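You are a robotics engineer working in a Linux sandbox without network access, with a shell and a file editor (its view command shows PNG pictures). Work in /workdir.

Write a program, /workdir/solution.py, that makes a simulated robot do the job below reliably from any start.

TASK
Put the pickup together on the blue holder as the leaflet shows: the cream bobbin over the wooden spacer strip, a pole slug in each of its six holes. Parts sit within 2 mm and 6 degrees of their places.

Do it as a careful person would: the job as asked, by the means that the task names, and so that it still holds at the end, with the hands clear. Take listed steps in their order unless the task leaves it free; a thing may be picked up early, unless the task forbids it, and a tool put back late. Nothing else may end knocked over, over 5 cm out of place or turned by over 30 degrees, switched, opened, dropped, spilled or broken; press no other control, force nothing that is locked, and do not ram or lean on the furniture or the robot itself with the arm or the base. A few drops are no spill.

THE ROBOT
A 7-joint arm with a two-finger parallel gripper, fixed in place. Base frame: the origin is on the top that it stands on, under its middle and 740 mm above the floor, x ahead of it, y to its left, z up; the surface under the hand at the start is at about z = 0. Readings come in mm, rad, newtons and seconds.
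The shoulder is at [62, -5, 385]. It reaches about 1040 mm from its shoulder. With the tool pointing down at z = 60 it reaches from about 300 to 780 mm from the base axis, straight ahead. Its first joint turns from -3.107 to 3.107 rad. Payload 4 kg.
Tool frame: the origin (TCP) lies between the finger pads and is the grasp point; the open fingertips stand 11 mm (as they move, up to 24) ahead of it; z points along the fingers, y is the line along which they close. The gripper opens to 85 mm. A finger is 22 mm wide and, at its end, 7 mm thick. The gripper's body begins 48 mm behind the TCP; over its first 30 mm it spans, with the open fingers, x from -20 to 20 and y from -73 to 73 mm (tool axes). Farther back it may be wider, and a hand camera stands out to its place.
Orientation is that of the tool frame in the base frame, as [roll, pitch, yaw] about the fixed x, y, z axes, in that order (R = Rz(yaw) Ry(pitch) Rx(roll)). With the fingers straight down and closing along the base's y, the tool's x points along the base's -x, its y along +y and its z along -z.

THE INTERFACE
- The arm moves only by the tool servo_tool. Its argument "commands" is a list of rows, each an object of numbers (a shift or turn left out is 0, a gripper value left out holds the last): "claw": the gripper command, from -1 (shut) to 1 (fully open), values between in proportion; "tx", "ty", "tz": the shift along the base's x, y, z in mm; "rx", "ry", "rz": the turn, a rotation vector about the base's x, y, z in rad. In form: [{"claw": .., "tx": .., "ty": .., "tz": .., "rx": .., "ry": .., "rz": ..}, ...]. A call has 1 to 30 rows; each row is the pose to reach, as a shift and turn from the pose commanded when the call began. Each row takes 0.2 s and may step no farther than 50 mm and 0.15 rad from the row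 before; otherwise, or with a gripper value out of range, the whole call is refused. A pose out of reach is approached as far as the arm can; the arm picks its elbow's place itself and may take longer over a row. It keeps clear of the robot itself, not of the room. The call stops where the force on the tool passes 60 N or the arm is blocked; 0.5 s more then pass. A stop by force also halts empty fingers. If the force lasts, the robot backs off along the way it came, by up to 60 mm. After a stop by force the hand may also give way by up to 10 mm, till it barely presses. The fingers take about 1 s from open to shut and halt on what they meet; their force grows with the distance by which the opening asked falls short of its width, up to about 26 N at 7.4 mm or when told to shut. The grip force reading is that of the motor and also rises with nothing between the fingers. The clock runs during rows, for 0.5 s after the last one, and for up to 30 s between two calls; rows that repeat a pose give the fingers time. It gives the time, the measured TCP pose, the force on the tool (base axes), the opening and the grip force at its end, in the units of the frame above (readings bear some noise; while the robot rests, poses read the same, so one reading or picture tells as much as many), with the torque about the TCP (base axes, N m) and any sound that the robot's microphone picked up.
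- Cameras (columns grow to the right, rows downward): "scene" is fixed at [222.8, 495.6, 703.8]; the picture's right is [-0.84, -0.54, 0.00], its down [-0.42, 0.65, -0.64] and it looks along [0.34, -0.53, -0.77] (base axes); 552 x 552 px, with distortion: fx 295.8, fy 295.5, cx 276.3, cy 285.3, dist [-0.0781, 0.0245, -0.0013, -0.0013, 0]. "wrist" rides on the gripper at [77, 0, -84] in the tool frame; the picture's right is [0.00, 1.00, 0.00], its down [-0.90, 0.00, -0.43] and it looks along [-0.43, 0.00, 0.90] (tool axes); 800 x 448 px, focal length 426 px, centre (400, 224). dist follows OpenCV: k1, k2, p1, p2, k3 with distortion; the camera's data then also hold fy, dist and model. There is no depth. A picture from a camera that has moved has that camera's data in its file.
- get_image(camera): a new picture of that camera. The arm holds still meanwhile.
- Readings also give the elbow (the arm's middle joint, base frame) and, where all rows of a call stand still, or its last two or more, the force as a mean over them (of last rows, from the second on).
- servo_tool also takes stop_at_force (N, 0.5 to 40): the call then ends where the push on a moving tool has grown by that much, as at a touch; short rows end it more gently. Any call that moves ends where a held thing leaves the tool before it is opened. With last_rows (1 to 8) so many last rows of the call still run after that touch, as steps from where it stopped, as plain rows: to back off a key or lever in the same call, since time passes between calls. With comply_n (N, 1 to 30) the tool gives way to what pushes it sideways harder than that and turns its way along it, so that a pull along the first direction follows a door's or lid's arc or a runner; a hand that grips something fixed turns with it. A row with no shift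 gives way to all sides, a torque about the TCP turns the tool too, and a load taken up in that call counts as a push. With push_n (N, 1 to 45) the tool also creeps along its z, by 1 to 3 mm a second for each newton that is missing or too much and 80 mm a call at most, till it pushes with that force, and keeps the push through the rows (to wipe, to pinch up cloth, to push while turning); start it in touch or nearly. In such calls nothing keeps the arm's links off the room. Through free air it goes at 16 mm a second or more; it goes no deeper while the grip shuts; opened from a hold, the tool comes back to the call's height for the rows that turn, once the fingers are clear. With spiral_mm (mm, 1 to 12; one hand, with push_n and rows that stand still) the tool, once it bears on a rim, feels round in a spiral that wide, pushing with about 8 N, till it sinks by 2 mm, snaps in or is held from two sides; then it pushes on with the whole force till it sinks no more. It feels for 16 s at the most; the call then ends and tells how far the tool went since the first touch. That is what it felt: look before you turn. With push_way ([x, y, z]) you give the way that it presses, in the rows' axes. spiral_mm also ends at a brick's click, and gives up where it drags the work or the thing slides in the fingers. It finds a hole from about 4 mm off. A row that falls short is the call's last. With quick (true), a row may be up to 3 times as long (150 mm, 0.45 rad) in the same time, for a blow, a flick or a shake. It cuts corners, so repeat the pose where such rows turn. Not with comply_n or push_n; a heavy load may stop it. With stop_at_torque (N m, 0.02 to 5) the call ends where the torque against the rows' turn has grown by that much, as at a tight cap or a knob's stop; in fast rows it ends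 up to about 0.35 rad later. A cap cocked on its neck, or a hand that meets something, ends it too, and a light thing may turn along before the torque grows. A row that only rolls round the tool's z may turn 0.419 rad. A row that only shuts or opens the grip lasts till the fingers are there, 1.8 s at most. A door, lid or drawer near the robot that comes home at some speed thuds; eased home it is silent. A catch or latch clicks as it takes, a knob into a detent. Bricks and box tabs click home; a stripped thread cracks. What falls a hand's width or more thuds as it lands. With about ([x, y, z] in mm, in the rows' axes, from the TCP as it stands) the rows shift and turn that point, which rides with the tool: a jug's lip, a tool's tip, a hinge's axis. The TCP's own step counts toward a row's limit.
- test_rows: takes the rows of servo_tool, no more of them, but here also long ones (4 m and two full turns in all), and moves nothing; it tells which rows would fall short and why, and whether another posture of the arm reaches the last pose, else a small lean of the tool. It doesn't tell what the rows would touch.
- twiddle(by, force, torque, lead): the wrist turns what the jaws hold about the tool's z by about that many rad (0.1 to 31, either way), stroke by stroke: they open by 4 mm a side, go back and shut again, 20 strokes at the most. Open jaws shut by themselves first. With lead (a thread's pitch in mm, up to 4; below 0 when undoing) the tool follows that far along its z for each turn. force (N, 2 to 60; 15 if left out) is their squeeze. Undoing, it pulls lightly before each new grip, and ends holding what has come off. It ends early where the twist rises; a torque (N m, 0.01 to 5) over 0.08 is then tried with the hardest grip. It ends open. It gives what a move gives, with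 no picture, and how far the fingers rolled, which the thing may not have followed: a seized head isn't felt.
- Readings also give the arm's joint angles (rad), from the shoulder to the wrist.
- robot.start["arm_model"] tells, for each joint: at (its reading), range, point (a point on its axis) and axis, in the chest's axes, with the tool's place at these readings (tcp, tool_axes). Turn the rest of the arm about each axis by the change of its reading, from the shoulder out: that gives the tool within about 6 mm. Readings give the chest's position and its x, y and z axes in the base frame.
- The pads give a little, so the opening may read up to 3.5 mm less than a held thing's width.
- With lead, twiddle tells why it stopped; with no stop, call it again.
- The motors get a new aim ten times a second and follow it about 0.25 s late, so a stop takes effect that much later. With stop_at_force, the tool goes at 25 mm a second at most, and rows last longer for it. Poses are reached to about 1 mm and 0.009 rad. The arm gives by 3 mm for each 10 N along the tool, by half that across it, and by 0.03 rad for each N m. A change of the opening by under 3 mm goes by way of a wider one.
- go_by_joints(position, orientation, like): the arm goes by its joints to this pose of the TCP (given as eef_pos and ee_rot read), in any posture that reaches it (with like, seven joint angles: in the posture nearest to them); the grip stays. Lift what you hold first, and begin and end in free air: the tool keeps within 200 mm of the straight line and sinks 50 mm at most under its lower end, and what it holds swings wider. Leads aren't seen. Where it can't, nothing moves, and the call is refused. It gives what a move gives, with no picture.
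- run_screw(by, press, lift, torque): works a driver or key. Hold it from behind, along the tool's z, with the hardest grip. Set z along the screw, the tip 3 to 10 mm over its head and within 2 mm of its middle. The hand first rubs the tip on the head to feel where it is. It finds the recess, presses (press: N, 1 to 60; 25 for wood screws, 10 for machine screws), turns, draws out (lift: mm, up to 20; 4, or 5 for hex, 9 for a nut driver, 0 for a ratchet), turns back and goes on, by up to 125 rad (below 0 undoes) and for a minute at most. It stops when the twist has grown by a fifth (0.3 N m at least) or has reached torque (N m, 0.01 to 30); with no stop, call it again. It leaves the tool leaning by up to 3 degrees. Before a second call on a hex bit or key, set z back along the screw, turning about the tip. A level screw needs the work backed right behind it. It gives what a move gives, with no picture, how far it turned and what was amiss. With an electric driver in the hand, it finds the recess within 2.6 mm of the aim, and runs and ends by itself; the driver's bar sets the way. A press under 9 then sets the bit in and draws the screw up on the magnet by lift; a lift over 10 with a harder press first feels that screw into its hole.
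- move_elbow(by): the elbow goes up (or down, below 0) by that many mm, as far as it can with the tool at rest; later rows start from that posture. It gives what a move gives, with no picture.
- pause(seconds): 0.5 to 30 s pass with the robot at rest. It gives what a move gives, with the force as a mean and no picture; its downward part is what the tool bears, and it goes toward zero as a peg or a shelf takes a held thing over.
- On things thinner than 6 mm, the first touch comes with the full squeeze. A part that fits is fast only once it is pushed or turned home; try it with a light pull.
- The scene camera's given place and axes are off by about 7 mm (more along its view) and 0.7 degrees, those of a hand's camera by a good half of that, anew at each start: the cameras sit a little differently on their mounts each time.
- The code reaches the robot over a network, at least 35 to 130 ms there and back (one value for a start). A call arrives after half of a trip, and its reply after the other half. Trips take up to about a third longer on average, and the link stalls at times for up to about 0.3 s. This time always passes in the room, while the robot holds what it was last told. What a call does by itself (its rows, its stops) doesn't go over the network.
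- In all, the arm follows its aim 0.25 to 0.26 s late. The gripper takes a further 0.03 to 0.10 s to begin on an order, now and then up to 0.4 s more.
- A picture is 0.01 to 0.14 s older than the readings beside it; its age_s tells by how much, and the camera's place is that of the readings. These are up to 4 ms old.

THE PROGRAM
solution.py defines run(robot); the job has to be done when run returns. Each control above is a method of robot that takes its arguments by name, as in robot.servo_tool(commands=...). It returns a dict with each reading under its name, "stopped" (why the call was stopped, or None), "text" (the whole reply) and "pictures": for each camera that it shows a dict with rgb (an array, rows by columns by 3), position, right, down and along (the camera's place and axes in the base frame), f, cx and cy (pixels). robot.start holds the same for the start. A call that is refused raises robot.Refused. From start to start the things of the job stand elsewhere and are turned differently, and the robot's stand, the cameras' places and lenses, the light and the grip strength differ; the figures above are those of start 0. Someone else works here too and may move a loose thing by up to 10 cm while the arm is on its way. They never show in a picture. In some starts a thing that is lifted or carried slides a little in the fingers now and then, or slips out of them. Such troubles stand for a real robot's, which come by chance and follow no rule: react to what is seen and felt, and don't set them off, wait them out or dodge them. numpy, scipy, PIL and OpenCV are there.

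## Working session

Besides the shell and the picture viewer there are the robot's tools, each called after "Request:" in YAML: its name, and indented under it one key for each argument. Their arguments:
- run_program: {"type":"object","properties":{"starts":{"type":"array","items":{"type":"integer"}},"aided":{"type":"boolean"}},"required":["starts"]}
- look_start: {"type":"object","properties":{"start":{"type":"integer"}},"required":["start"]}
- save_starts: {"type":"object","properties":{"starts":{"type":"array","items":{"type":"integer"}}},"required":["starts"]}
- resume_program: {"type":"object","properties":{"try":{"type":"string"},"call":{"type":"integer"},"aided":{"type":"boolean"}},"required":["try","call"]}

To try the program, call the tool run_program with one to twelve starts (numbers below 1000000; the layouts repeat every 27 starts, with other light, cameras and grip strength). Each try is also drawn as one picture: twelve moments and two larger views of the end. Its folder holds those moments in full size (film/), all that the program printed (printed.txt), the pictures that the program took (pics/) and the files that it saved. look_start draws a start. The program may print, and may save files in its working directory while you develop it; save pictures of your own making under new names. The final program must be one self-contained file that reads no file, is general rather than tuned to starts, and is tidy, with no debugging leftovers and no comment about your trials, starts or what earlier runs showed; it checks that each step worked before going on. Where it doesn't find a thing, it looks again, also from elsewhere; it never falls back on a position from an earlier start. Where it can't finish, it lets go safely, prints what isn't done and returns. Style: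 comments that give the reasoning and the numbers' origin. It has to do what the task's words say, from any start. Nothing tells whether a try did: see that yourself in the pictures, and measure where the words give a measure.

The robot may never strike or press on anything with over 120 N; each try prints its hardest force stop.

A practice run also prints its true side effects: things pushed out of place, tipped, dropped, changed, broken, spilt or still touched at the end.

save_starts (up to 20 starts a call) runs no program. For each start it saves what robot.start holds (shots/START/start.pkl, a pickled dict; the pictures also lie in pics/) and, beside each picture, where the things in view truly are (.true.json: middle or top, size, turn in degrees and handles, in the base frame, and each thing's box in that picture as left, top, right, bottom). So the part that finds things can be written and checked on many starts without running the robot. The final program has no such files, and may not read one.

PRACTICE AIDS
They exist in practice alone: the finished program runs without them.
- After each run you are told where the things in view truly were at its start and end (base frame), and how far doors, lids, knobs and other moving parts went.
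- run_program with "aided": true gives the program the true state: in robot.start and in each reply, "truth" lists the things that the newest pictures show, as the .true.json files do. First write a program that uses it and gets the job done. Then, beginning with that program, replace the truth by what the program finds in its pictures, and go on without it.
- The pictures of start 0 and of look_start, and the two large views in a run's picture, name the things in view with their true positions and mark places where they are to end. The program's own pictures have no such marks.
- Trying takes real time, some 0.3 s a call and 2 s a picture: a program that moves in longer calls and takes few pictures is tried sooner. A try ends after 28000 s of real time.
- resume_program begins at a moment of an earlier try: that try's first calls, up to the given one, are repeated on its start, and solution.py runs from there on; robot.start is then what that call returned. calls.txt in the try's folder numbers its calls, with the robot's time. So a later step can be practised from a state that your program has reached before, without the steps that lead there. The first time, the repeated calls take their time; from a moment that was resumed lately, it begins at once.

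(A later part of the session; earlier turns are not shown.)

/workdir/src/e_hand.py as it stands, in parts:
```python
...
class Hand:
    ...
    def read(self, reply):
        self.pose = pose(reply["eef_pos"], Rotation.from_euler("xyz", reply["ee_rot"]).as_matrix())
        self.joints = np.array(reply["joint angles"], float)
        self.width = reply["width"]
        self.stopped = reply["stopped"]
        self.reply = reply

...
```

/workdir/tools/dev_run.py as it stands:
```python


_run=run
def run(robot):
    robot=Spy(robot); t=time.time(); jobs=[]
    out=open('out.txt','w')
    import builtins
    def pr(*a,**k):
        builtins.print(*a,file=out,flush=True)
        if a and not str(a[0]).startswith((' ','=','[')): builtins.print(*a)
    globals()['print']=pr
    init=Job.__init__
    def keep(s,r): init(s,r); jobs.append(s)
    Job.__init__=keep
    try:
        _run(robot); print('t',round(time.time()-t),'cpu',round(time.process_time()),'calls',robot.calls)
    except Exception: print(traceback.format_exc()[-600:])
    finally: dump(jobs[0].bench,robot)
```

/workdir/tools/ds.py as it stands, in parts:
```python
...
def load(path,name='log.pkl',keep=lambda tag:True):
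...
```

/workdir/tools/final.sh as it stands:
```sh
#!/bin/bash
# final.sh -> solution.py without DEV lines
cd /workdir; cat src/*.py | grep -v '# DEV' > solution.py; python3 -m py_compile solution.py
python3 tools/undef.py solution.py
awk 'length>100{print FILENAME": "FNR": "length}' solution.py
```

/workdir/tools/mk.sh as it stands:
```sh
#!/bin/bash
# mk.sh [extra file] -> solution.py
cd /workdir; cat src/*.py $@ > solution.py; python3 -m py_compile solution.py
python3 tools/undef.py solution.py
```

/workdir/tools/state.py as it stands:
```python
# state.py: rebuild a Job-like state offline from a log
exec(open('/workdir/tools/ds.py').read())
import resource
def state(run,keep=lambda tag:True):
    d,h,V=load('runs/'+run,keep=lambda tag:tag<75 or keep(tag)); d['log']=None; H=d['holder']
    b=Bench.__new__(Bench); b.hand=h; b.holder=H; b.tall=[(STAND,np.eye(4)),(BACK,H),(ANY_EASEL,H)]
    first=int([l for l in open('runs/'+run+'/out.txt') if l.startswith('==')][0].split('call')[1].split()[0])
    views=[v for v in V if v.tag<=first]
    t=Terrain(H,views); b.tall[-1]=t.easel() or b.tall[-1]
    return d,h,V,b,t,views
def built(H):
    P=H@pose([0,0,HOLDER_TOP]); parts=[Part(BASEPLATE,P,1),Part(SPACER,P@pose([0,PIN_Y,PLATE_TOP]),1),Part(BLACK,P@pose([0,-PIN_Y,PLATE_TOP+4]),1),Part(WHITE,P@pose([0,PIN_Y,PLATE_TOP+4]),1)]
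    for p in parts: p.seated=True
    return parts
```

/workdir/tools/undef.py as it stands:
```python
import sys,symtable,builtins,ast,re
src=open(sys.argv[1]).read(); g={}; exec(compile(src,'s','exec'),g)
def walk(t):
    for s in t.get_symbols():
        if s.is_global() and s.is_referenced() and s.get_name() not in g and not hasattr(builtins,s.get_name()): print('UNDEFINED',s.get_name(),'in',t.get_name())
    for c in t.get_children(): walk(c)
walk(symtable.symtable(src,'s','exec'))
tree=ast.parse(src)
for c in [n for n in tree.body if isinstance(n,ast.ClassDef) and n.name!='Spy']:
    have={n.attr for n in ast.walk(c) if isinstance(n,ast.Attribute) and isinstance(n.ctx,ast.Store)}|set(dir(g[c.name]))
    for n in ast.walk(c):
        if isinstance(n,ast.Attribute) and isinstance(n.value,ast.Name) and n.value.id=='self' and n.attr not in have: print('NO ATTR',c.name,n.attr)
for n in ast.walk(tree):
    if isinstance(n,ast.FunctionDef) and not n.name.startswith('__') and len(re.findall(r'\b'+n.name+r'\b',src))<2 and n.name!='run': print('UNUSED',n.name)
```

```bash
cd /workdir && tools/final.sh && cp solution.py /tmp/final_v044.py && rm -rf /tmp/src_v044 && cp -r src /tmp/src_v044 && tools/mk.sh tools/spy.py tools/dev_run.py && df -h . | tail -1
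```

```text
UNDEFINED x in top
UNDEFINED out in top
UNDEFINED back in top
UNDEFINED sphere in top
UNDEFINED k in top
UNDEFINED x in top
UNDEFINED out in top
UNDEFINED back in top
UNDEFINED sphere in top
UNDEFINED k in top
/dev/vda        252G   14G   69G  17% /
```

Request:
run_program:
  starts: [242,238,293,268,297,229]
  aided: true

```text
start 242: the program ran to its end; ended at 702 s after 628 calls; force stops 0; side effects: none; picture: runs/044_start242/film.png
truly, at the start (base frame, mm): pickup baseplate middle [743.0, -120.0, 20.0], turned 135.0 degrees; bar magnet middle [589.0, 94.0, 11.0], turned -62.0 degrees; spacer strip middle [665.0, -197.0, 19.0], turned 135.0 degrees; black bobbin middle [576.0, -224.0, 6.0], turned -151.0 degrees; cream bobbin middle [465.0, 153.0, 6.0], turned 65.0 degrees; pole slug middle [552.0, 169.0, 7.0], turned -49.0 degrees; pole slug middle [603.0, -162.0, 16.0], turned -30.0 degrees; pole slug middle [813.0, -89.0, 7.0], turned 136.0 degrees; pole slug middle [445.0, -30.0, 2.0], turned 148.0 degrees; pole slug middle [770.0, -73.0, 2.0], turned -45.0 degrees; knob box middle [463.0, -109.0, 11.0], turned 131.0 degrees; tailpiece middle [502.0, -233.0, 7.0], turned 132.0 degrees; string box middle [408.0, -165.0, 9.0], turned 138.0 degrees; saddle bridge middle [547.0, -278.0, 7.0], turned 138.0 degrees; pickup holder middle [612.0, -53.0, 20.0], turned 135.0 degrees; pickup parts board middle [612.0, -53.0, 9.0], turned 135.0 degrees
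truly, at the end (base frame, mm): pickup baseplate middle [612.0, -53.0, 36.0], turned 135.0 degrees; black bobbin middle [619.0, -46.0, 45.0], turned 135.0 degrees; cream bobbin middle [605.0, -60.0, 44.0], turned 135.0 degrees; pole slug middle [623.0, -78.0, 45.0], turned 90.0 degrees; pole slug middle [602.0, -56.0, 45.0], turned -62.0 degrees; pole slug middle [609.0, -64.0, 45.0], turned -63.0 degrees; pole slug middle [616.0, -71.0, 45.0], turned 175.0 degrees; pole slug middle [595.0, -49.0, 45.0], turned 135.0 degrees; pole slug middle [587.0, -42.0, 45.0], turned 180.0 degrees; pickup holder middle [612.0, -53.0, 20.0], turned 135.0 degrees; pickup parts board middle [612.0, -53.0, 9.0], turned 135.0 degrees; knob box middle [463.0, -109.0, 11.0], turned 131.0 degrees; string box middle [408.0, -165.0, 9.0], turned 138.0 degrees; tailpiece middle [502.0, -233.0, 7.0], turned 132.0 degrees; saddle bridge middle [547.0, -278.0, 7.0], turned 138.0 degrees; green mailer left inner wall middle [333.0, -85.0, 2.0], turned to -0.0 degrees (shut 90.0, open 0.0)
truly, parts that move: green mailer left front ear turns from 90 (shut) to 0 (open) degrees: -0 at the start, -0 to -0 on the way, -0 at the end; green mailer left inner wall turns from 90 (shut) to 0 (open) degrees: -0 at the start, -0 to -0 on the way, -0 at the end; green mailer left wall top turns from 90 (shut) to 0 (open) degrees: -0 at the start, -0 to -0 on the way, -0 at the end; green mailer left outer wall turns from 90 (shut) to 0 (open) degrees: -0 at the start, -0 to -0 on the way, -0 at the end; green mailer left back ear turns from 90 (shut) to 0 (open) degrees: 0 at the start, 0 to 0 on the way, 0 at the end; green mailer front wall turns from 90 (shut) to 0 (open) degrees: 0 at the start, 0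 to 0 on the way, 0 at the end; green mailer back wall turns from 90 (shut) to 0 (open) degrees: -0 at the start, -0 to -0 on the way, -0 at the end; green mailer right front ear turns from 90 (shut) to 0 (open) degrees: -0 at the start, -0 to -0 on the way, -0 at the end
pole slug: the fingers didn't get it
The pickup is put together.
t 1037 cpu 92 calls 628

start 238: the program ran to its end; ended at 680 s after 583 calls; force stops 0; side effects: none; picture: runs/044_start238/film.png
truly, at the start (base frame, mm): pickup baseplate middle [606.0, 453.0, 20.0], turned -124.0 degrees; bar magnet middle [699.0, 308.0, 2.0], turned -101.0 degrees; spacer strip middle [610.0, 331.0, 19.0], turned 180.0 degrees; black bobbin middle [301.0, 291.0, 12.0], turned -105.0 degrees; cream bobbin middle [490.0, 309.0, 15.0], turned 179.0 degrees; pole slug middle [381.0, 506.0, 7.0], turned 9.0 degrees; pole slug middle [246.0, 404.0, 7.0], turned 18.0 degrees; pole slug middle [539.0, 266.0, 7.0], turned -43.0 degrees; pole slug middle [470.0, 260.0, 7.0], turned -107.0 degrees; pole slug middle [537.0, 476.0, 16.0], turned 117.0 degrees; green mailer front wall middle [100.0, 257.0, 2.0], turned to 0.0 degrees (shut 90.0, open 0.0); green mailer left front ear middle [217.0, 256.0, 2.0], turned to -0.0 degrees (shut 90.0, open 0.0); green mailer right front ear middle [-17.0, 256.0, 2.0], turned to -0.0 degrees (shut 90.0, open 0.0); green mailer middle [100.0, 175.0, 2.0], turned 180.0 degrees; green mailer left outer wall middle [229.0, 175.0, 2.0], turned to -0.0 degrees (shut 90.0, open 0.0); green mailer left wall top middle [263.0, 175.0, 2.0], turned to -0.0 degrees (shut 90.0, open 0.0)
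truly, at the end (base frame, mm): pickup baseplate middle [470.0, 395.0, 36.0], turned -180.0 degrees; black bobbin middle [470.0, 406.0, 45.0], turned 0.0 degrees; cream bobbin middle [470.0, 385.0, 44.0], turned -179.0 degrees; pole slug middle [476.0, 386.0, 45.0], turned 133.0 degrees; pole slug middle [465.0, 386.0, 45.0], turned 16.0 degrees; pole slug middle [485.0, 386.0, 45.0], turned 54.0 degrees; pole slug middle [455.0, 385.0, 45.0], turned -66.0 degrees; pole slug middle [445.0, 385.0, 45.0], turned -137.0 degrees; pole slug middle [495.0, 386.0, 45.0], turned 81.0 degrees; pickup holder middle [470.0, 395.0, 20.0], turned -180.0 degrees; pickup parts board middle [470.0, 395.0, 9.0], turned 180.0 degrees; knob box middle [405.0, 250.0, 11.0], turned 176.0 degrees; string box middle [405.0, 172.0, 9.0], turned -177.0 degrees; saddle bridge middle [583.0, 190.0, 7.0], turned -177.0 degrees; green mailer left inner wall middle [296.0, 175.0, 2.0], turned to -0.0 degrees (shut 90.0, open 0.0); green mailer left front ear middle [217.0, 256.0, 2.0], turned to -0.0 degrees (shut 90.0, open 0.0)
truly, parts that move: green mailer front wall turns from 90 (shut) to 0 (open) degrees: 0 at the start, 0 to 0 on the way, 0 at the end; green mailer left front ear turns from 90 (shut) to 0 (open) degrees: -0 at the start, -0 to -0 on the way, -0 at the end; green mailer right front ear turns from 90 (shut) to 0 (open) degrees: -0 at the start, -0 to -0 on the way, -0 at the end; green mailer left outer wall turns from 90 (shut) to 0 (open) degrees: -0 at the start, -0 to -0 on the way, -0 at the end; green mailer left wall top turns from 90 (shut) to 0 (open) degrees: -0 at the start, -0 to -0 on the way, -0 at the end; green mailer left inner wall turns from 90 (shut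) to 0 (open) degrees: -0 at the start, -0 to -0 on the way, -0 at the end; green mailer left back ear turns from 90 (shut) to 0 (open) degrees: 0 at the start, 0 to 0 on the way, 0 at the end; green mailer back wall turns from 90 (shut) to 0 (open) degrees: -0 at the start, -0 to -0 on the way, -0 at the end
magnet: the fingers didn't get it
magnet: stopped in row 5: the held thing left the tool; the commanded pose is now the measured one
The pickup is put together.
t 943 cpu 53 calls 583

start 293: the program ran to its end; ended at 657 s after 580 calls; force stops 0; side effects: none; picture: runs/044_start293/film.png
truly, at the start (base frame, mm): pickup baseplate middle [765.0, -87.0, 16.0], turned -175.0 degrees; bar magnet middle [590.0, -209.0, 2.0], turned -33.0 degrees; spacer strip middle [665.0, -197.0, 19.0], turned 135.0 degrees; black bobbin middle [446.0, 21.0, 15.0], turned 78.0 degrees; cream bobbin middle [382.0, 138.0, 6.0], turned -84.0 degrees; pole slug middle [702.0, 35.0, 7.0], turned -155.0 degrees; pole slug middle [681.0, 23.0, 7.0], turned -22.0 degrees; pole slug middle [632.0, 74.0, 2.0], turned -77.0 degrees; pole slug middle [702.0, -277.0, 7.0], turned 19.0 degrees; pole slug middle [654.0, 43.0, 7.0], turned -14.0 degrees; pole slug middle [704.0, -34.0, 16.0], turned 130.0 degrees; knob box middle [463.0, -109.0, 11.0], turned 131.0 degrees; tailpiece middle [502.0, -233.0, 7.0], turned 132.0 degrees; string box middle [408.0, -165.0, 9.0], turned 138.0 degrees; pickup holder middle [612.0, -53.0, 20.0], turned 135.0 degrees; saddle bridge middle [547.0, -278.0, 7.0], turned 138.0 degrees
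truly, at the end (base frame, mm): pickup baseplate middle [612.0, -53.0, 36.0], turned 135.0 degrees; black bobbin middle [620.0, -46.0, 45.0], turned 135.0 degrees; cream bobbin middle [605.0, -60.0, 44.0], turned 134.0 degrees; pole slug middle [588.0, -42.0, 45.0], turned 144.0 degrees; pole slug middle [616.0, -71.0, 45.0], turned 69.0 degrees; pole slug middle [595.0, -49.0, 45.0], turned 61.0 degrees; pole slug middle [623.0, -78.0, 45.0], turned -91.0 degrees; pole slug middle [602.0, -57.0, 45.0], turned 85.0 degrees; pole slug middle [609.0, -64.0, 45.0], turned 93.0 degrees; knob box middle [463.0, -109.0, 11.0], turned 131.0 degrees; pickup holder middle [612.0, -53.0, 20.0], turned 135.0 degrees; pickup parts board middle [612.0, -53.0, 9.0], turned 135.0 degrees; string box middle [408.0, -165.0, 9.0], turned 138.0 degrees; tailpiece middle [502.0, -233.0, 7.0], turned 132.0 degrees; green mailer left inner wall middle [333.0, -85.0, 2.0], turned to -0.0 degrees (shut 90.0, open 0.0); saddle bridge middle [547.0, -278.0, 7.0], turned 138.0 degrees
truly, parts that move: green mailer left front ear turns from 90 (shut) to 0 (open) degrees: -0 at the start, -0 to -0 on the way, -0 at the end; green mailer left inner wall turns from 90 (shut) to 0 (open) degrees: -0 at the start, -0 to -0 on the way, -0 at the end; green mailer left wall top turns from 90 (shut) to 0 (open) degrees: -0 at the start, -0 to -0 on the way, -0 at the end; green mailer left outer wall turns from 90 (shut) to 0 (open) degrees: -0 at the start, -0 to -0 on the way, -0 at the end; green mailer left back ear turns from 90 (shut) to 0 (open) degrees: 0 at the start, 0 to 0 on the way, 0 at the end; green mailer front wall turns from 90 (shut) to 0 (open) degrees: 0 at the start, 0 to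 0 on the way, 0 at the end; green mailer back wall turns from 90 (shut) to 0 (open) degrees: -0 at the start, -0 to -0 on the way, -0 at the end; green mailer right front ear turns from 90 (shut) to 0 (open) degrees: -0 at the start, -0 to -0 on the way, -0 at the end
The pickup is put together.
t 955 cpu 93 calls 580

start 268: the program ran to its end; ended at 519 s after 513 calls; force stops 0; side effects: none; picture: runs/044_start268/film.png
truly, at the start (base frame, mm): pickup baseplate middle [628.0, 459.0, 20.0], turned -29.0 degrees; bar magnet middle [491.0, 469.0, 11.0], turned 82.0 degrees; spacer strip middle [610.0, 331.0, 19.0], turned -180.0 degrees; black bobbin middle [490.0, 316.0, 15.0], turned -93.0 degrees; cream bobbin middle [589.0, 256.0, 12.0], turned -118.0 degrees; pole slug middle [589.0, 394.0, 16.0], turned 118.0 degrees; pole slug middle [547.0, 267.0, 7.0], turned 84.0 degrees; thumbwheel middle [510.0, 60.0, 25.0], turned 180.0 degrees; thumbwheel middle [510.0, 20.0, 25.0], turned 180.0 degrees; dome knob middle [583.0, 90.0, 9.0], turned -180.0 degrees; switch tip middle [510.0, -20.0, 23.0], turned -180.0 degrees; dome knob middle [583.0, 32.0, 9.0], turned -180.0 degrees; thumbwheel block middle [510.0, 20.0, 15.0], turned -180.0 degrees; dome knob middle [583.0, -26.0, 9.0], turned -180.0 degrees; tailpiece middle [520.0, 190.0, 7.0], turned 177.0 degrees; saddle bridge middle [583.0, 190.0, 7.0], turned -177.0 degrees
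truly, at the end (base frame, mm): pickup baseplate middle [470.0, 395.0, 36.0], turned -180.0 degrees; black bobbin middle [470.0, 406.0, 45.0], turned -180.0 degrees; cream bobbin middle [471.0, 386.0, 44.0], turned -180.0 degrees; pole slug middle [466.0, 386.0, 45.0], turned -169.0 degrees; pole slug middle [496.0, 386.0, 45.0], turned -159.0 degrees; pole slug middle [456.0, 386.0, 45.0], turned -102.0 degrees; pole slug middle [476.0, 386.0, 45.0], turned 29.0 degrees; pole slug middle [486.0, 386.0, 45.0], turned -172.0 degrees; pole slug middle [446.0, 386.0, 45.0], turned -46.0 degrees; knob box middle [405.0, 250.0, 11.0], turned 176.0 degrees; pickup holder middle [470.0, 395.0, 20.0], turned -180.0 degrees; pickup parts board middle [470.0, 395.0, 9.0], turned -180.0 degrees; string box middle [405.0, 172.0, 9.0], turned -177.0 degrees; tailpiece middle [520.0, 190.0, 7.0], turned 177.0 degrees; green mailer left inner wall middle [296.0, 175.0, 2.0], turned to -0.0 degrees (shut 90.0, open 0.0); pick tin middle [405.0, 96.0, 9.0], turned 178.0 degrees
truly, parts that move: green mailer left front ear turns from 90 (shut) to 0 (open) degrees: -0 at the start, -0 to -0 on the way, -0 at the end; green mailer left inner wall turns from 90 (shut) to 0 (open) degrees: -0 at the start, -0 to -0 on the way, -0 at the end; green mailer left wall top turns from 90 (shut) to 0 (open) degrees: -0 at the start, -0 to -0 on the way, -0 at the end; green mailer left outer wall turns from 90 (shut) to 0 (open) degrees: -0 at the start, -0 to -0 on the way, -0 at the end; green mailer left back ear turns from 90 (shut) to 0 (open) degrees: 0 at the start, 0 to 0 on the way, 0 at the end; green mailer front wall turns from 90 (shut) to 0 (open) degrees: 0 at the start, 0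 to 0 on the way, 0 at the end; green mailer back wall turns from 90 (shut) to 0 (open) degrees: -0 at the start, -0 to -0 on the way, -0 at the end; green mailer right front ear turns from 90 (shut) to 0 (open) degrees: -0 at the start, -0 to -0 on the way, -0 at the end
The pickup is put together.
t 760 cpu 47 calls 513

start 297: the program ran to its end; ended at 521 s after 524 calls; force stops 0; side effects: none; picture: runs/044_start297/film.png
truly, at the start (base frame, mm): pickup baseplate middle [710.0, -7.0, 16.0], turned 159.0 degrees; bar magnet middle [580.0, 135.0, 2.0], turned 120.0 degrees; spacer strip middle [665.0, -197.0, 19.0], turned 135.0 degrees; black bobbin middle [480.0, -43.0, 15.0], turned -39.0 degrees; cream bobbin middle [449.0, 193.0, 6.0], turned -160.0 degrees; pole slug middle [513.0, -144.0, 7.0], turned 8.0 degrees; pole slug middle [557.0, -227.0, 7.0], turned -1.0 degrees; pole slug middle [483.0, 106.0, 16.0], turned 43.0 degrees; pole slug middle [560.0, 106.0, 16.0], turned 96.0 degrees; pole slug middle [710.0, -85.0, 16.0], turned -55.0 degrees; thumbwheel middle [375.0, -346.0, 25.0], turned 135.0 degrees; thumbwheel middle [403.0, -318.0, 25.0], turned 135.0 degrees; switch tip middle [347.0, -375.0, 23.0], turned 135.0 degrees; pick tin middle [354.0, -218.0, 9.0], turned 133.0 degrees; thumbwheel block middle [375.0, -346.0, 15.0], turned 135.0 degrees; string box middle [408.0, -165.0, 9.0], turned 138.0 degrees
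truly, at the end (base frame, mm): pickup baseplate middle [612.0, -53.0, 36.0], turned 135.0 degrees; black bobbin middle [619.0, -46.0, 45.0], turned -45.0 degrees; cream bobbin middle [604.0, -60.0, 45.0], turned 135.0 degrees; pole slug middle [587.0, -42.0, 45.0], turned -6.0 degrees; pole slug middle [594.0, -49.0, 45.0], turned 0.0 degrees; pole slug middle [623.0, -78.0, 45.0], turned -26.0 degrees; pole slug middle [608.0, -63.0, 45.0], turned 22.0 degrees; pole slug middle [615.0, -70.0, 45.0], turned 8.0 degrees; pole slug middle [601.0, -56.0, 45.0], turned -90.0 degrees; knob box middle [463.0, -109.0, 11.0], turned 131.0 degrees; pickup holder middle [612.0, -53.0, 20.0], turned 135.0 degrees; pickup parts board middle [612.0, -53.0, 9.0], turned 135.0 degrees; string box middle [408.0, -165.0, 9.0], turned 138.0 degrees; tailpiece middle [502.0, -233.0, 7.0], turned 132.0 degrees; green mailer left inner wall middle [333.0, -85.0, 2.0], turned to -0.0 degrees (shut 90.0, open 0.0); saddle bridge middle [547.0, -278.0, 7.0], turned 138.0 degrees
truly, parts that move: green mailer left front ear turns from 90 (shut) to 0 (open) degrees: -0 at the start, -0 to -0 on the way, -0 at the end; green mailer left inner wall turns from 90 (shut) to 0 (open) degrees: -0 at the start, -0 to -0 on the way, -0 at the end; green mailer left wall top turns from 90 (shut) to 0 (open) degrees: -0 at the start, -0 to -0 on the way, -0 at the end; green mailer left outer wall turns from 90 (shut) to 0 (open) degrees: -0 at the start, -0 to -0 on the way, -0 at the end; green mailer left back ear turns from 90 (shut) to 0 (open) degrees: 0 at the start, 0 to 0 on the way, 0 at the end; green mailer front wall turns from 90 (shut) to 0 (open) degrees: 0 at the start, 0 to 0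 on the way, 0 at the end; green mailer back wall turns from 90 (shut) to 0 (open) degrees: -0 at the start, -0 to -0 on the way, -0 at the end; green mailer right front ear turns from 90 (shut) to 0 (open) degrees: -0 at the start, -0 to -0 on the way, -0 at the end
Not in place: black bobbin.
t 793 cpu 49 calls 524

start 229: the program ran to its end; ended at 596 s after 527 calls; force stops 0; side effects: none; picture: runs/044_start229/film.png
truly, at the start (base frame, mm): pickup baseplate middle [609.0, 480.0, 16.0], turned 72.0 degrees; bar magnet middle [550.0, 233.0, 2.0], turned -102.0 degrees; spacer strip middle [610.0, 331.0, 19.0], turned 180.0 degrees; black bobbin middle [409.0, 488.0, 14.0], turned -106.0 degrees; cream bobbin middle [583.0, 401.0, 15.0], turned 4.0 degrees; pole slug middle [304.0, 272.0, 7.0], turned -76.0 degrees; pole slug middle [330.0, 384.0, 16.0], turned -160.0 degrees; pole slug middle [456.0, 473.0, 16.0], turned 75.0 degrees; pole slug middle [645.0, 280.0, 7.0], turned -120.0 degrees; pole slug middle [336.0, 508.0, 7.0], turned -92.0 degrees; pole slug middle [362.0, 316.0, 16.0], turned 125.0 degrees; pickup holder middle [470.0, 395.0, 20.0], turned 180.0 degrees; pickup parts board middle [470.0, 395.0, 9.0], turned 180.0 degrees; knob box middle [405.0, 250.0, 11.0], turned 176.0 degrees; green mailer left front ear middle [217.0, 256.0, 2.0], turned to -0.0 degrees (shut 90.0, open 0.0); string box middle [405.0, 172.0, 9.0], turned -177.0 degrees
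truly, at the end (base frame, mm): pickup baseplate middle [470.0, 395.0, 36.0], turned -180.0 degrees; black bobbin middle [470.0, 405.0, 45.0], turned -180.0 degrees; cream bobbin middle [471.0, 386.0, 44.0], turned 0.0 degrees; pole slug middle [496.0, 385.0, 45.0], turned -136.0 degrees; pole slug middle [466.0, 385.0, 45.0], turned 99.0 degrees; pole slug middle [456.0, 386.0, 45.0], turned -177.0 degrees; pole slug middle [486.0, 385.0, 45.0], turned -152.0 degrees; pole slug middle [446.0, 386.0, 45.0], turned 165.0 degrees; pole slug middle [476.0, 385.0, 45.0], turned 71.0 degrees; pickup holder middle [470.0, 395.0, 20.0], turned -180.0 degrees; pickup parts board middle [470.0, 395.0, 9.0], turned -180.0 degrees; knob box middle [405.0, 250.0, 11.0], turned 176.0 degrees; string box middle [405.0, 172.0, 9.0], turned -177.0 degrees; green mailer left inner wall middle [296.0, 175.0, 2.0], turned to -0.0 degrees (shut 90.0, open 0.0); green mailer left front ear middle [217.0, 256.0, 2.0], turned to -0.0 degrees (shut 90.0, open 0.0); green mailer left wall top middle [263.0, 175.0, 2.0], turned to -0.0 degrees (shut 90.0, open 0.0)
truly, parts that move: green mailer left front ear turns from 90 (shut) to 0 (open) degrees: -0 at the start, -0 to -0 on the way, -0 at the end; green mailer left inner wall turns from 90 (shut) to 0 (open) degrees: -0 at the start, -0 to -0 on the way, -0 at the end; green mailer left wall top turns from 90 (shut) to 0 (open) degrees: -0 at the start, -0 to -0 on the way, -0 at the end; green mailer left outer wall turns from 90 (shut) to 0 (open) degrees: -0 at the start, -0 to -0 on the way, -0 at the end; green mailer left back ear turns from 90 (shut) to 0 (open) degrees: 0 at the start, 0 to 0 on the way, 0 at the end; green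 mailer front wall turns from 90 (shut) to 0 (open) degrees: 0 at the start, 0 to 0 on the way, 0 at the end; green mailer back wall turns from 90 (shut) to 0 (open) degrees: -0 at the start, -0 to -0 on the way, -0 at the end; green mailer right front ear turns from 90 (shut) to 0 (open) degrees: -0 at the start, -0 to -0 on the way, -0 at the end
pole slug: stopped in row 8: the held thing left the tool; the commanded pose is now the measured one
The pickup is put together.
t 853 cpu 66 calls 527
```

```bash
cd /workdir && grep -n "last " runs/044_start*/out.txt; echo; grep -n -A16 "== black" runs/044_start297/out.txt | cut -c1-220 | head -70
```

```text
runs/044_start229/out.txt:210:  last baseplate 0.71 [-0.33 -0.32 -0.26] [-0.4 -0.2  0.5] [-0.48 -0.18 15.73] [-0.4 -0.2  0.1]
runs/044_start229/out.txt:211:  last black bobbin 0.69 [-0.11 -0.43 -0.63] [-0.2 -0.2  0.6] [-0.22 -9.91 29.36] [-0.2 -0.2  0.2]
runs/044_start229/out.txt:212:  last cream bobbin 0.78 [ 0.05 -0.22 -0.31] [-1.2 -0.1  0. ] [-0.83  9.35 29.68] [-1.2 -0.1 -0.1]
runs/044_start238/out.txt:226:  last baseplate 0.71 [ 0.38 -0.42 -0.28] [-1.  -0.1  0.4] [ 0.34 -0.46 15.76] [-1.  -0.1  0.2]
runs/044_start238/out.txt:227:  last black bobbin 0.52 [0.36 0.29 0.35] [3.9 0.6 0. ] [ 0.1  -9.44 30.39] [ 3.9  0.6 -0.2]
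runs/044_start238/out.txt:228:  last cream bobbin 0.70 [ 0.02 -0.23 -0.25] [-1.1  0.1 -0. ] [-0.03  9.49 29.79] [-1.1  0.1  0.7]
runs/044_start242/out.txt:253:  last baseplate 0.68 [-0.78 -0.47  0.19] [-1.  -0.   0.5] [-0.85 -0.24 16.17] [-1.  -0.   0.2]
runs/044_start242/out.txt:254:  last black bobbin 0.67 [-1.02 -0.02 -0.41] [ 0.3 -0.1  0.3] [-0.59 -9.76 29.57] [ 0.3 -0.1  0.4]
runs/044_start242/out.txt:255:  last cream bobbin 0.80 [ 0.03 -0.18  0.04] [-1.  -0.2  0. ] [-0.55  9.7  30.02] [-1.  -0.2 -0. ]
runs/044_start268/out.txt:208:  last baseplate 0.71 [1.1  0.59 0.95] [ 0.   1.2 -0. ] [-0.49 -0.39 16.96] [0.  1.2 0.3]
runs/044_start268/out.txt:209:  last black bobbin 0.69 [ 1.17  0.27 -0.54] [-0.5 -0.  -0.1] [ -0.37 -10.75  29.48] [-0.5 -0.   0.2]
runs/044_start268/out.txt:210:  last cream bobbin 0.77 [ 0.   -0.21 -0.08] [-1.1  0.1 -0. ] [-1.05  8.58 29.93] [-1.1  0.1  0.2]
runs/044_start293/out.txt:227:  last baseplate 0.74 [ 0.33 -0.23  0.12] [-0.2 -0.1  1.1] [-0.46 -0.26 16.09] [-0.2 -0.1 -0.3]
runs/044_start293/out.txt:228:  last black bobbin 0.66 [ 0.69 -0.26 -0.36] [ 0.2 -0.1  1.4] [-0.93 -9.85 29.61] [ 0.2 -0.1 -0. ]
runs/044_start293/out.txt:229:  last cream bobbin 0.75 [ 0.01 -0.26 -0.16] [-1.3  0.1 -0. ] [-0.23  9.29 29.81] [-1.3  0.1 -1. ]
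runs/044_start297/out.txt:211:  last baseplate 0.64 [ 0.03 -0.12  0.33] [0.3 0.2 0. ] [-0.63  0.77 16.43] [0.3 0.2 0.1]
runs/044_start297/out.txt:212:  last black bobbin 0.59 [-0.01 -1.06 -0.29] [-4.9  0.2  0.2] [ -0.58 -10.29  29.81] [-4.9  0.2  0.1]
runs/044_start297/out.txt:213:  last cream bobbin 0.56 [-0.03 -0.12  0.23] [-1.  -0.   0.1] [-0.34 10.39 30.33] [-1.  -0.1  0.2]

52:== black bobbin call 178 t 216
53-  refit black bobbin 0.66>0.72 moved [-0.6  0.1 -0.6] lean 0.0 T:[-0.  -0.2  0. ] tilt 0
54-  plan cost 0.99 goal 0.0 w 18.5 open 27.5 tip [16. -0.  2.] lift 0.0 lean 0>0
55-  sighted 0.80 [-0.66  0.38  0.  ] tool off [  0.64   1.47 -18.98]
56-  sighted 0.56 [ 0.28 -0.31  0.  ] tool off [-0.36  0.9  -0.09]
57-  shut 18.4 [-0.4, 0.6, -0.6]
58-  grip 18.4 for 18.5
59-  in hand 0.62 [ 0.03  0.15 -0.09] [ 0.  -0.1 -0.1] | 0.66 [ 0.66  0.28 -1.06] [ 0.8 -1.2 -0. ] T:[0.8 0.1 0.3] tilt 0
60-  base 0.64 [ 0.29  0.14 -0.  ] [-0. -0.  0.]
61-  in hand 0.60 [ 0.05 -0.01 -0.06] [ 0.  -0.1 -0. ] | 0.65 [ 0.74  0.11 -1.12] [ 0.6 -1.2 -0. ] T:[0.2 0.3 0.4] tilt 0
62-  base 0.69 [-0.23 -0.21 -0.  ] [-0.  -0.   0.1]
63-  put (0, 0) [ 0.38  0.64 -0.1 ] True lift 0.0 [0.5, 0.0, 0.3]
64:== black bobbin call 210 t 249
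65-  base 0.67 [-0.08 -0.23  0.  ] [-0. -0. -0.]
66-  refit black bobbin 0.72>0.59 moved [-0.  -0.7 -0.1] lean 0.0 T:[0.3 0.2 0.1] tilt 0
67-  miss [ 0.09 -0.52 -0.1 ] [ 0.   0.  -0.2]
68-== cream bobbin call 217 t 254
69-  refit cream bobbin 0.68>0.51 moved [-0.3 -0.4  0.4] lean 0.0 T:[-0.5 -1.  -1.6] tilt 0
70-  plan cost 1.09 goal 0.0 w 70.9 open 79.9 tip [0.  0.  5.5] lift 0.0 lean 0>0
71-  sighted 0.45 [ 0.24 -0.43  0.  ] tool off [ -0.92   0.22 -10.77]
72-  sighted 0.42 [0.08 0.01 0.  ] tool off [ 0.16 -0.05 -0.06]
73-  shut 71.6 [-0.2, -0.9, 0.5]
74-  grip 71.6 for 70.9
75-  in hand 0.58 [-0.05  0.47 -1.74] [-0.5  0.1 -0.1] | 0.76 [-0.05  0.47 -1.74] [-0.5  0.1 -0.1] T:[-0.2  0.3  0.6] tilt 0
76-  base 0.65 [-0.52  0.98  0.  ] [-0.  -0.   0.2]
77-  in hand 0.76 [ 0.01  0.05 -0.04] [ 0. -0. -0.] | 0.77 [ 0.    0.12 -0.09] [ 0.2 -0.  -0. ] T:[-0.5 -0.3  0. ] tilt 0
78-  base 0.65 [ 0.78 -0.49  0.  ] [-0.  -0.   0.1]
79-  put (0, 0) [-0.07  0.39  0.38] True lift 0.0 [0.3, 0.4, -0.7]
80-== cream bobbin call 246 t 286
```

```bash
cd /workdir && grep -h "last " runs/04[23]_start*/out.txt | cut -c1-200 | sort | head -60
```

```text
  last baseplate 0.64 [0.02 1.03 0.54] [-0.3 -0.1 -0.1] [-0.22 -0.27 16.58] [-0.3 -0.1 -0. ]
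  last baseplate 0.65 [-0.09 -0.42  0.07] [0.2 0.2 0.1] [ 0.31 -0.69 16.16] [ 0.2  0.2 -0. ]
  last baseplate 0.65 [-0.39  0.51  1.18] [-0.9  0.6  0.1] [-0.75 -0.49 17.14] [-0.9  0.6  0.1]
  last baseplate 0.65 [0.07 0.25 0.  ] [-0.2  0.4 -0.1] [-0.52  0.16 16.14] [-0.2  0.4 -0. ]
  last baseplate 0.65 [0.08 0.13 0.25] [ 0.3  0.3 -0.9] [-0.72 -0.64 16.38] [ 0.3  0.3 -0.1]
  last baseplate 0.70 [-0.05 -0.08  0.27] [-0.4  0.1  0.4] [ 0.03 -0.66 16.29] [-0.4  0.1 -0.1]
  last baseplate 0.70 [-0.4   0.37  0.36] [ 0.1  0.4 -0.5] [-0.33 -0.4  16.36] [0.1 0.4 0. ]
  last baseplate 0.70 [0.02 0.68 0.22] [ 0.6  0.  -0. ] [ 0.    0.62 16.21] [0.6 0.1 0.3]
  last baseplate 0.70 [0.2  0.81 0.47] [ 0.3  0.3 -0.3] [-0.66 -0.35 16.52] [0.3 0.3 0.1]
  last baseplate 0.71 [ 0.65 -0.25  0.09] [-0.7  0.1 -0. ] [ 0.04  0.38 16.15] [-0.7  0.1 -0.1]
  last baseplate 0.72 [ 0.05 -0.64  0.02] [-0.8 -0.1 -0.1] [ 0.23 -0.6  16.05] [-0.8 -0.1  0. ]
  last baseplate 0.72 [0.28 0.37 0.26] [-0.5  0.3  0.4] [-1.07 -0.27 16.18] [-0.5  0.3  0.7]
  last baseplate 0.74 [-0.25 -0.03  0.36] [-0.6  0.3  0. ] [-0.57 -0.45 16.34] [-0.6  0.3  0.1]
  last baseplate 0.74 [0.45 0.15 0.  ] [ 0.3 -0.1 -0.4] [-0.11 -0.14 16.02] [ 0.3 -0.1 -0.1]
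  last baseplate 0.75 [-0.05 -0.13  0.29] [ 0.4  0.  -0.1] [-0.38  0.47 16.33] [0.4 0.  0.1]
  last black bobbin 0.48 [-0.19 -0.19  0.11] [ 1.3  0.4 -0.5] [ -0.3  -10.23  30.2 ] [ 1.3  0.4 -0.2]
  last black bobbin 0.53 [ 0.02  0.2  -0.27] [ 1.1  0.2 -0. ] [ -0.15 -10.4   29.75] [ 1.1  0.2 -0.1]
  last black bobbin 0.58 [ 0.49 -0.07 -0.29] [ 0.8  0.2 -0.3] [-0.19 -9.68 29.77] [ 0.8  0.2 -0.2]
  last black bobbin 0.59 [ 0.29  0.87 -0.85] [ 3.7 -0.2  0.3] [-1.08 -9.9  29.06] [ 3.7 -0.2  0.6]
  last black bobbin 0.60 [ 0.12 -0.4  -0.17] [ 0.7  0.2 -0.1] [  0.72 -10.05  29.87] [0.7 0.2 0. ]
  last black bobbin 0.60 [ 0.38  0.3  -0.15] [ 1.2  0.2 -0.6] [ -0.65 -10.14  29.86] [ 1.2  0.2 -0. ]
  last black bobbin 0.63 [-0.02 -0.3  -0.12] [-0.   0.2 -0.3] [-0.64 -9.81 29.92] [-0.   0.2  0.1]
  last black bobbin 0.64 [-0.09  0.54 -0.28] [ 1.5  0.1 -0.7] [-0.89 -9.1  29.86] [ 1.5  0.1 -0.4]
  last black bobbin 0.65 [-0.08  0.45 -0.05] [ 1.7  0.1 -0.9] [-0.76 -9.74 30.07] [1.7 0.1 0. ]
  last black bobbin 0.65 [-0.2  -0.12 -0.19] [-0.2  0.2  0. ] [ -0.54 -10.55  29.79] [-0.2  0.2  0.1]
  last black bobbin 0.65 [-0.35  1.3   0.18] [ 1.1  0.3 -0.1] [-0.69 -9.7  30.14] [1.1 0.3 0. ]
  last black bobbin 0.69 [ 0.14  0.81 -0.51] [ 0.5  0.  -0.3] [-0.35 -8.64 29.48] [0.5 0.1 0.2]
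  last black bobbin 0.69 [ 0.35  0.46 -0.48] [ 0.4 -0.1 -0.3] [ -0.03 -10.38  29.57] [ 0.4 -0.1  0.6]
  last black bobbin 0.73 [-0.29  1.42 -0.31] [ 1.2 -0.1 -0.5] [-0.08 -9.48 29.73] [ 1.1 -0.1 -0.4]
  last black bobbin 0.73 [-0.44  1.02 -0.1 ] [ 1.2  0.3 -0.5] [-0.19 -9.66 29.91] [1.2 0.3 0.3]
  last cream bobbin 0.70 [-0.03 -0.13  0.15] [-0.8  0.1  0. ] [-0.73 10.25 30.2 ] [-0.8  0.  -0. ]
  last cream bobbin 0.70 [-0.05 -0.06  0.16] [-0.4  0.3 -0. ] [-0.93  8.66 30.12] [-0.4  0.3  0.1]
  last cream bobbin 0.72 [-0.06 -0.3   0.07] [-1.7  0.3  0. ] [-0.72  9.22 30.05] [-1.7  0.3  0.6]
  last cream bobbin 0.73 [ 0.   -0.11 -0.08] [-0.6  0.   0. ] [-0.01  9.59 29.95] [-0.6  0.   0.1]
  last cream bobbin 0.73 [ 0.01 -0.18 -0.06] [-0.9 -0.   0. ] [-0.25  8.61 29.96] [-0.9 -0.  -0.2]
  last cream bobbin 0.73 [-0.03 -0.13  0.21] [-0.9  0.   0. ] [-0.58  9.83 30.23] [-0.9  0.   0. ]
  last cream bobbin 0.74 [ 0.06 -0.12 -0.51] [-0.7  0.  -0. ] [-1.05  8.76 29.41] [-0.7  0.   0.5]
  last cream bobbin 0.75 [ 0.02 -0.43 -0.15] [-2.2  0.1  0. ] [-0.43  9.3  29.84] [-2.2  0.1  0.3]
  last cream bobbin 0.75 [-0.   -0.12  0.05] [-0.7 -0.   0. ] [-0.14 10.45 30.11] [-0.7 -0.  -0.2]
  last cream bobbin 0.76 [-0.02 -0.13  0.08] [-0.9 -0.   0. ] [-0.    8.76 30.17] [-0.9 -0.  -0. ]
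  last cream bobbin 0.77 [-0.   -0.18  0.28] [-1.1  0.   0. ] [-0.73  8.75 30.4 ] [-1.1  0.   0.9]
  last cream bobbin 0.78 [ 0.01 -0.23 -0.07] [-1.2 -0.   0. ] [-0.06  8.62 29.97] [-1.2 -0.  -0.1]
  last cream bobbin 0.78 [-0.   -0.24  0.07] [-1.3  0.   0. ] [-0.93  9.69 30.21] [-1.3  0.   0.1]
  last cream bobbin 0.79 [-0.  -0.2  0. ] [-1.1  0.1  0. ] [-0.98  8.77 30.04] [-1.1  0.1  0.4]
  last cream bobbin 0.80 [-0.04 -0.32  0.03] [-1.7  0.3  0. ] [-0.53  8.54 30.03] [-1.8  0.3  0.3]
```

```bash
cd /workdir && cat > /tmp/a.py <<'E'
exec(open('/workdir/tools/state.py').read())
for run in ('044_start297','044_start238'):
    d=pickle.load(open('runs/'+run+'/log.pkl','rb'))
    for l in d['log'][-1:]:
        for x in l['truth']:
            if 'bobbin' in x['name'] or 'baseplate' in x['name']: print(run,x)
E
timeout 200 python3 /tmp/a.py; grep -n -B6 -A14 "didn't get it" runs/044_start238/out.txt runs/044_start242/out.txt | cut -c1-230
```

```text
044_start297 {'name': 'pickup baseplate', 'centre': [612.0, -53.0, 36.0], 'size': [95.0, 38.0, 22.0], 'yaw': 135.0, 'tilt': 0, 'foot_top_z': [25.0, 47.0]}
044_start297 {'name': 'black bobbin', 'centre': [619.0, -46.0, 45.0], 'size': [72.0, 18.0, 12.0], 'yaw': -45.0, 'tilt': 0, 'foot_top_z': [39.0, 51.0]}
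044_start297 {'name': 'cream bobbin', 'centre': [604.0, -60.0, 45.0], 'size': [72.0, 18.0, 12.0], 'yaw': 135.0, 'tilt': 0, 'foot_top_z': [38.0, 51.0]}
044_start238 {'name': 'pickup baseplate', 'centre': [470.0, 395.0, 36.0], 'size': [95.0, 38.0, 22.0], 'yaw': -180.0, 'tilt': 0, 'foot_top_z': [25.0, 47.0]}
044_start238 {'name': 'black bobbin', 'centre': [470.0, 406.0, 45.0], 'size': [72.0, 18.0, 12.0], 'yaw': 0.0, 'tilt': 0, 'foot_top_z': [39.0, 51.0]}
044_start238 {'name': 'cream bobbin', 'centre': [470.0, 385.0, 44.0], 'size': [72.0, 18.0, 12.0], 'yaw': -179.0, 'tilt': 0, 'foot_top_z': [38.0, 51.0]}
runs/044_start238/out.txt-37-  plan cost 3.75 goal 0.0 w 12.0 open 18.0 tip [17.2 -0.   3.9] lift 4.2 lean 16>16
runs/044_start238/out.txt-38-  sighted 0.71 [-0.39 -0.25  0.11] tool off [ -1.53  -0.01 -10.12]
runs/044_start238/out.txt-39-  sighted 0.60 [-0.18 -0.15  0.05] tool off [-0.38 -0.02 -0.84]
runs/044_start238/out.txt-40-  shut 0.0 [-0.1, -1.1, 3.0]
runs/044_start238/out.txt-41-  STOP 165 servo_tool stopped in row 2: the held thing left the tool; the commanded pose is now the measured one [693. 284.  35.]
runs/044_start238/out.txt-42-  grip 0.0 for 12.0
runs/044_start238/out.txt:43:magnet: the fingers didn't get it
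runs/044_start238/out.txt-44-== magnet call 166 t 240
runs/044_start238/out.txt-45-  refit magnet 0.68>0.82 moved [ 0.5 -2.4  0. ] lean 0.0 T:[ 0.2 -0.4 -0. ] tilt 180
runs/044_start238/out.txt-46-  plan cost 5.09 goal 0.0 w 12.0 open 21.0 tip [15.2 -0.   6.1] lift 3.2 lean 25>25
runs/044_start238/out.txt-47-  sighted 0.50 [-1.2  -0.2   0.56] tool off [ -3.94  -1.06 -11.7 ]
runs/044_start238/out.txt-48-  sighted 0.37 [ 0.09 -0.13 -0.04] tool off [-0.11  0.66 -0.47]
runs/044_start238/out.txt-49-  shut 11.7 [0.7, -0.3, 0.2]
runs/044_start238/out.txt-50-  grip 11.7 for 12.0
runs/044_start238/out.txt-51-  STOP 188 servo_tool stopped in row 5: the held thing left the tool; the commanded pose is now the measured one [640. 302.  98.]
runs/044_start238/out.txt-52-magnet: stopped in row 5: the held thing left the tool; the commanded pose is now the measured one
runs/044_start238/out.txt-53-== magnet call 190 t 284
runs/044_start238/out.txt-54-  base 0.65 [ 0.14 -0.45  0.02] [-0.   0.   0.1]
runs/044_start238/out.txt-55-  refit magnet 0.00>0.00 moved [-0.1  1.7 -1.2] lean 15.8 T:[195.4 -86.3 -24.5] tilt 0
runs/044_start238/out.txt-56-  search 6 [(array([666., 309.,  11.]), np.float64(0.72))]
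runs/044_start238/out.txt-57-  refit magnet 0.72>0.74 moved [-0.1 -0.2  0.1] lean 0.0 T:[ 0.2 -0.8  0.3] tilt 0
--
runs/044_start242/out.txt-142-  refit pole slug 0.40>0.65 moved [ 0.2 -0.1 -1.2] lean 0.0 T:[-0.5  0.6  0.3] tilt 0
runs/044_start242/out.txt-143-  plan cost 1.28 goal 0.0 w 4.8 open 13.8 tip [-6.  -0.   4.6] lift 8.1 lean 0>0
runs/044_start242/out.txt-144-  sighted 0.50 [-0.11 -0.35  0.  ] tool off [ -0.26   0.01 -15.96]
runs/044_start242/out.txt-145-  sighted 0.57 [-0.01 -0.1   0.  ] tool off [-0.67  0.29  0.16]
runs/044_start242/out.txt-146-  shut 4.7 [1.0, 0.0, -0.8]
runs/044_start242/out.txt-147-  grip 0.0 for 4.8
runs/044_start242/out.txt:148:pole slug: the fingers didn't get it
runs/044_start242/out.txt-149-  STOP 380 servo_tool stopped in row 2: the held thing left the tool; the commanded pose is now the measured one [547. 165.  53.]
runs/044_start242/out.txt-150-== pole slug call 381 t 436
runs/044_start242/out.txt-151-  base 0.62 [ 0.64 -0.09  0.  ] [ 0.  -0.   0.1]
runs/044_start242/out.txt-152-  stuck? 0.35 [ 0.8 -0.6  1.4] False
runs/044_start242/out.txt-153-  refit pole slug 0.00>0.00 moved [0. 0. 0.] lean 0.0 T:[ 7.5 -7.2 -0.7] tilt 0
runs/044_start242/out.txt-154-  refit pole slug 0.65>0.61 moved [-1.5 -1.1  0. ] lean 0.0 T:[0.3 0.3 0.3] tilt 0
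runs/044_start242/out.txt-155-  plan cost 1.30 goal 0.0 w 4.8 open 13.8 tip [ 6.  -0.   4.6] lift 8.1 lean 0>0
runs/044_start242/out.txt-156-  sighted 0.61 [0.05 0.28 0.  ] tool off [  1.17  -0.01 -15.31]
runs/044_start242/out.txt-157-  sighted 0.62 [0.03 0.08 0.  ] tool off [-0.45 -0.24  0.47]
runs/044_start242/out.txt-158-  shut 4.9 [-0.3, 0.6, -0.1]
runs/044_start242/out.txt-159-  grip 4.9 for 4.8
runs/044_start242/out.txt-160-  in hand 0.52 [-0.    0.02 -0.  ] [-0. -0. -0.] | 0.52 [-0.    0.02 -0.  ] [-0. -0. -0.] T:[-0.2 -0.  -0.3] tilt 0
runs/044_start242/out.txt-161-  base 0.77 [-0.39  0.02  0.  ] [ 0.  -0.  -0.1]
runs/044_start242/out.txt-162-  in hand 0.60 [-0.  0. -0.] [ 0. -0. -0.] | 0.60 [-0.  0. -0.] [ 0. -0. -0.] T:[-0.5 -0.2  0.3] tilt 0
```

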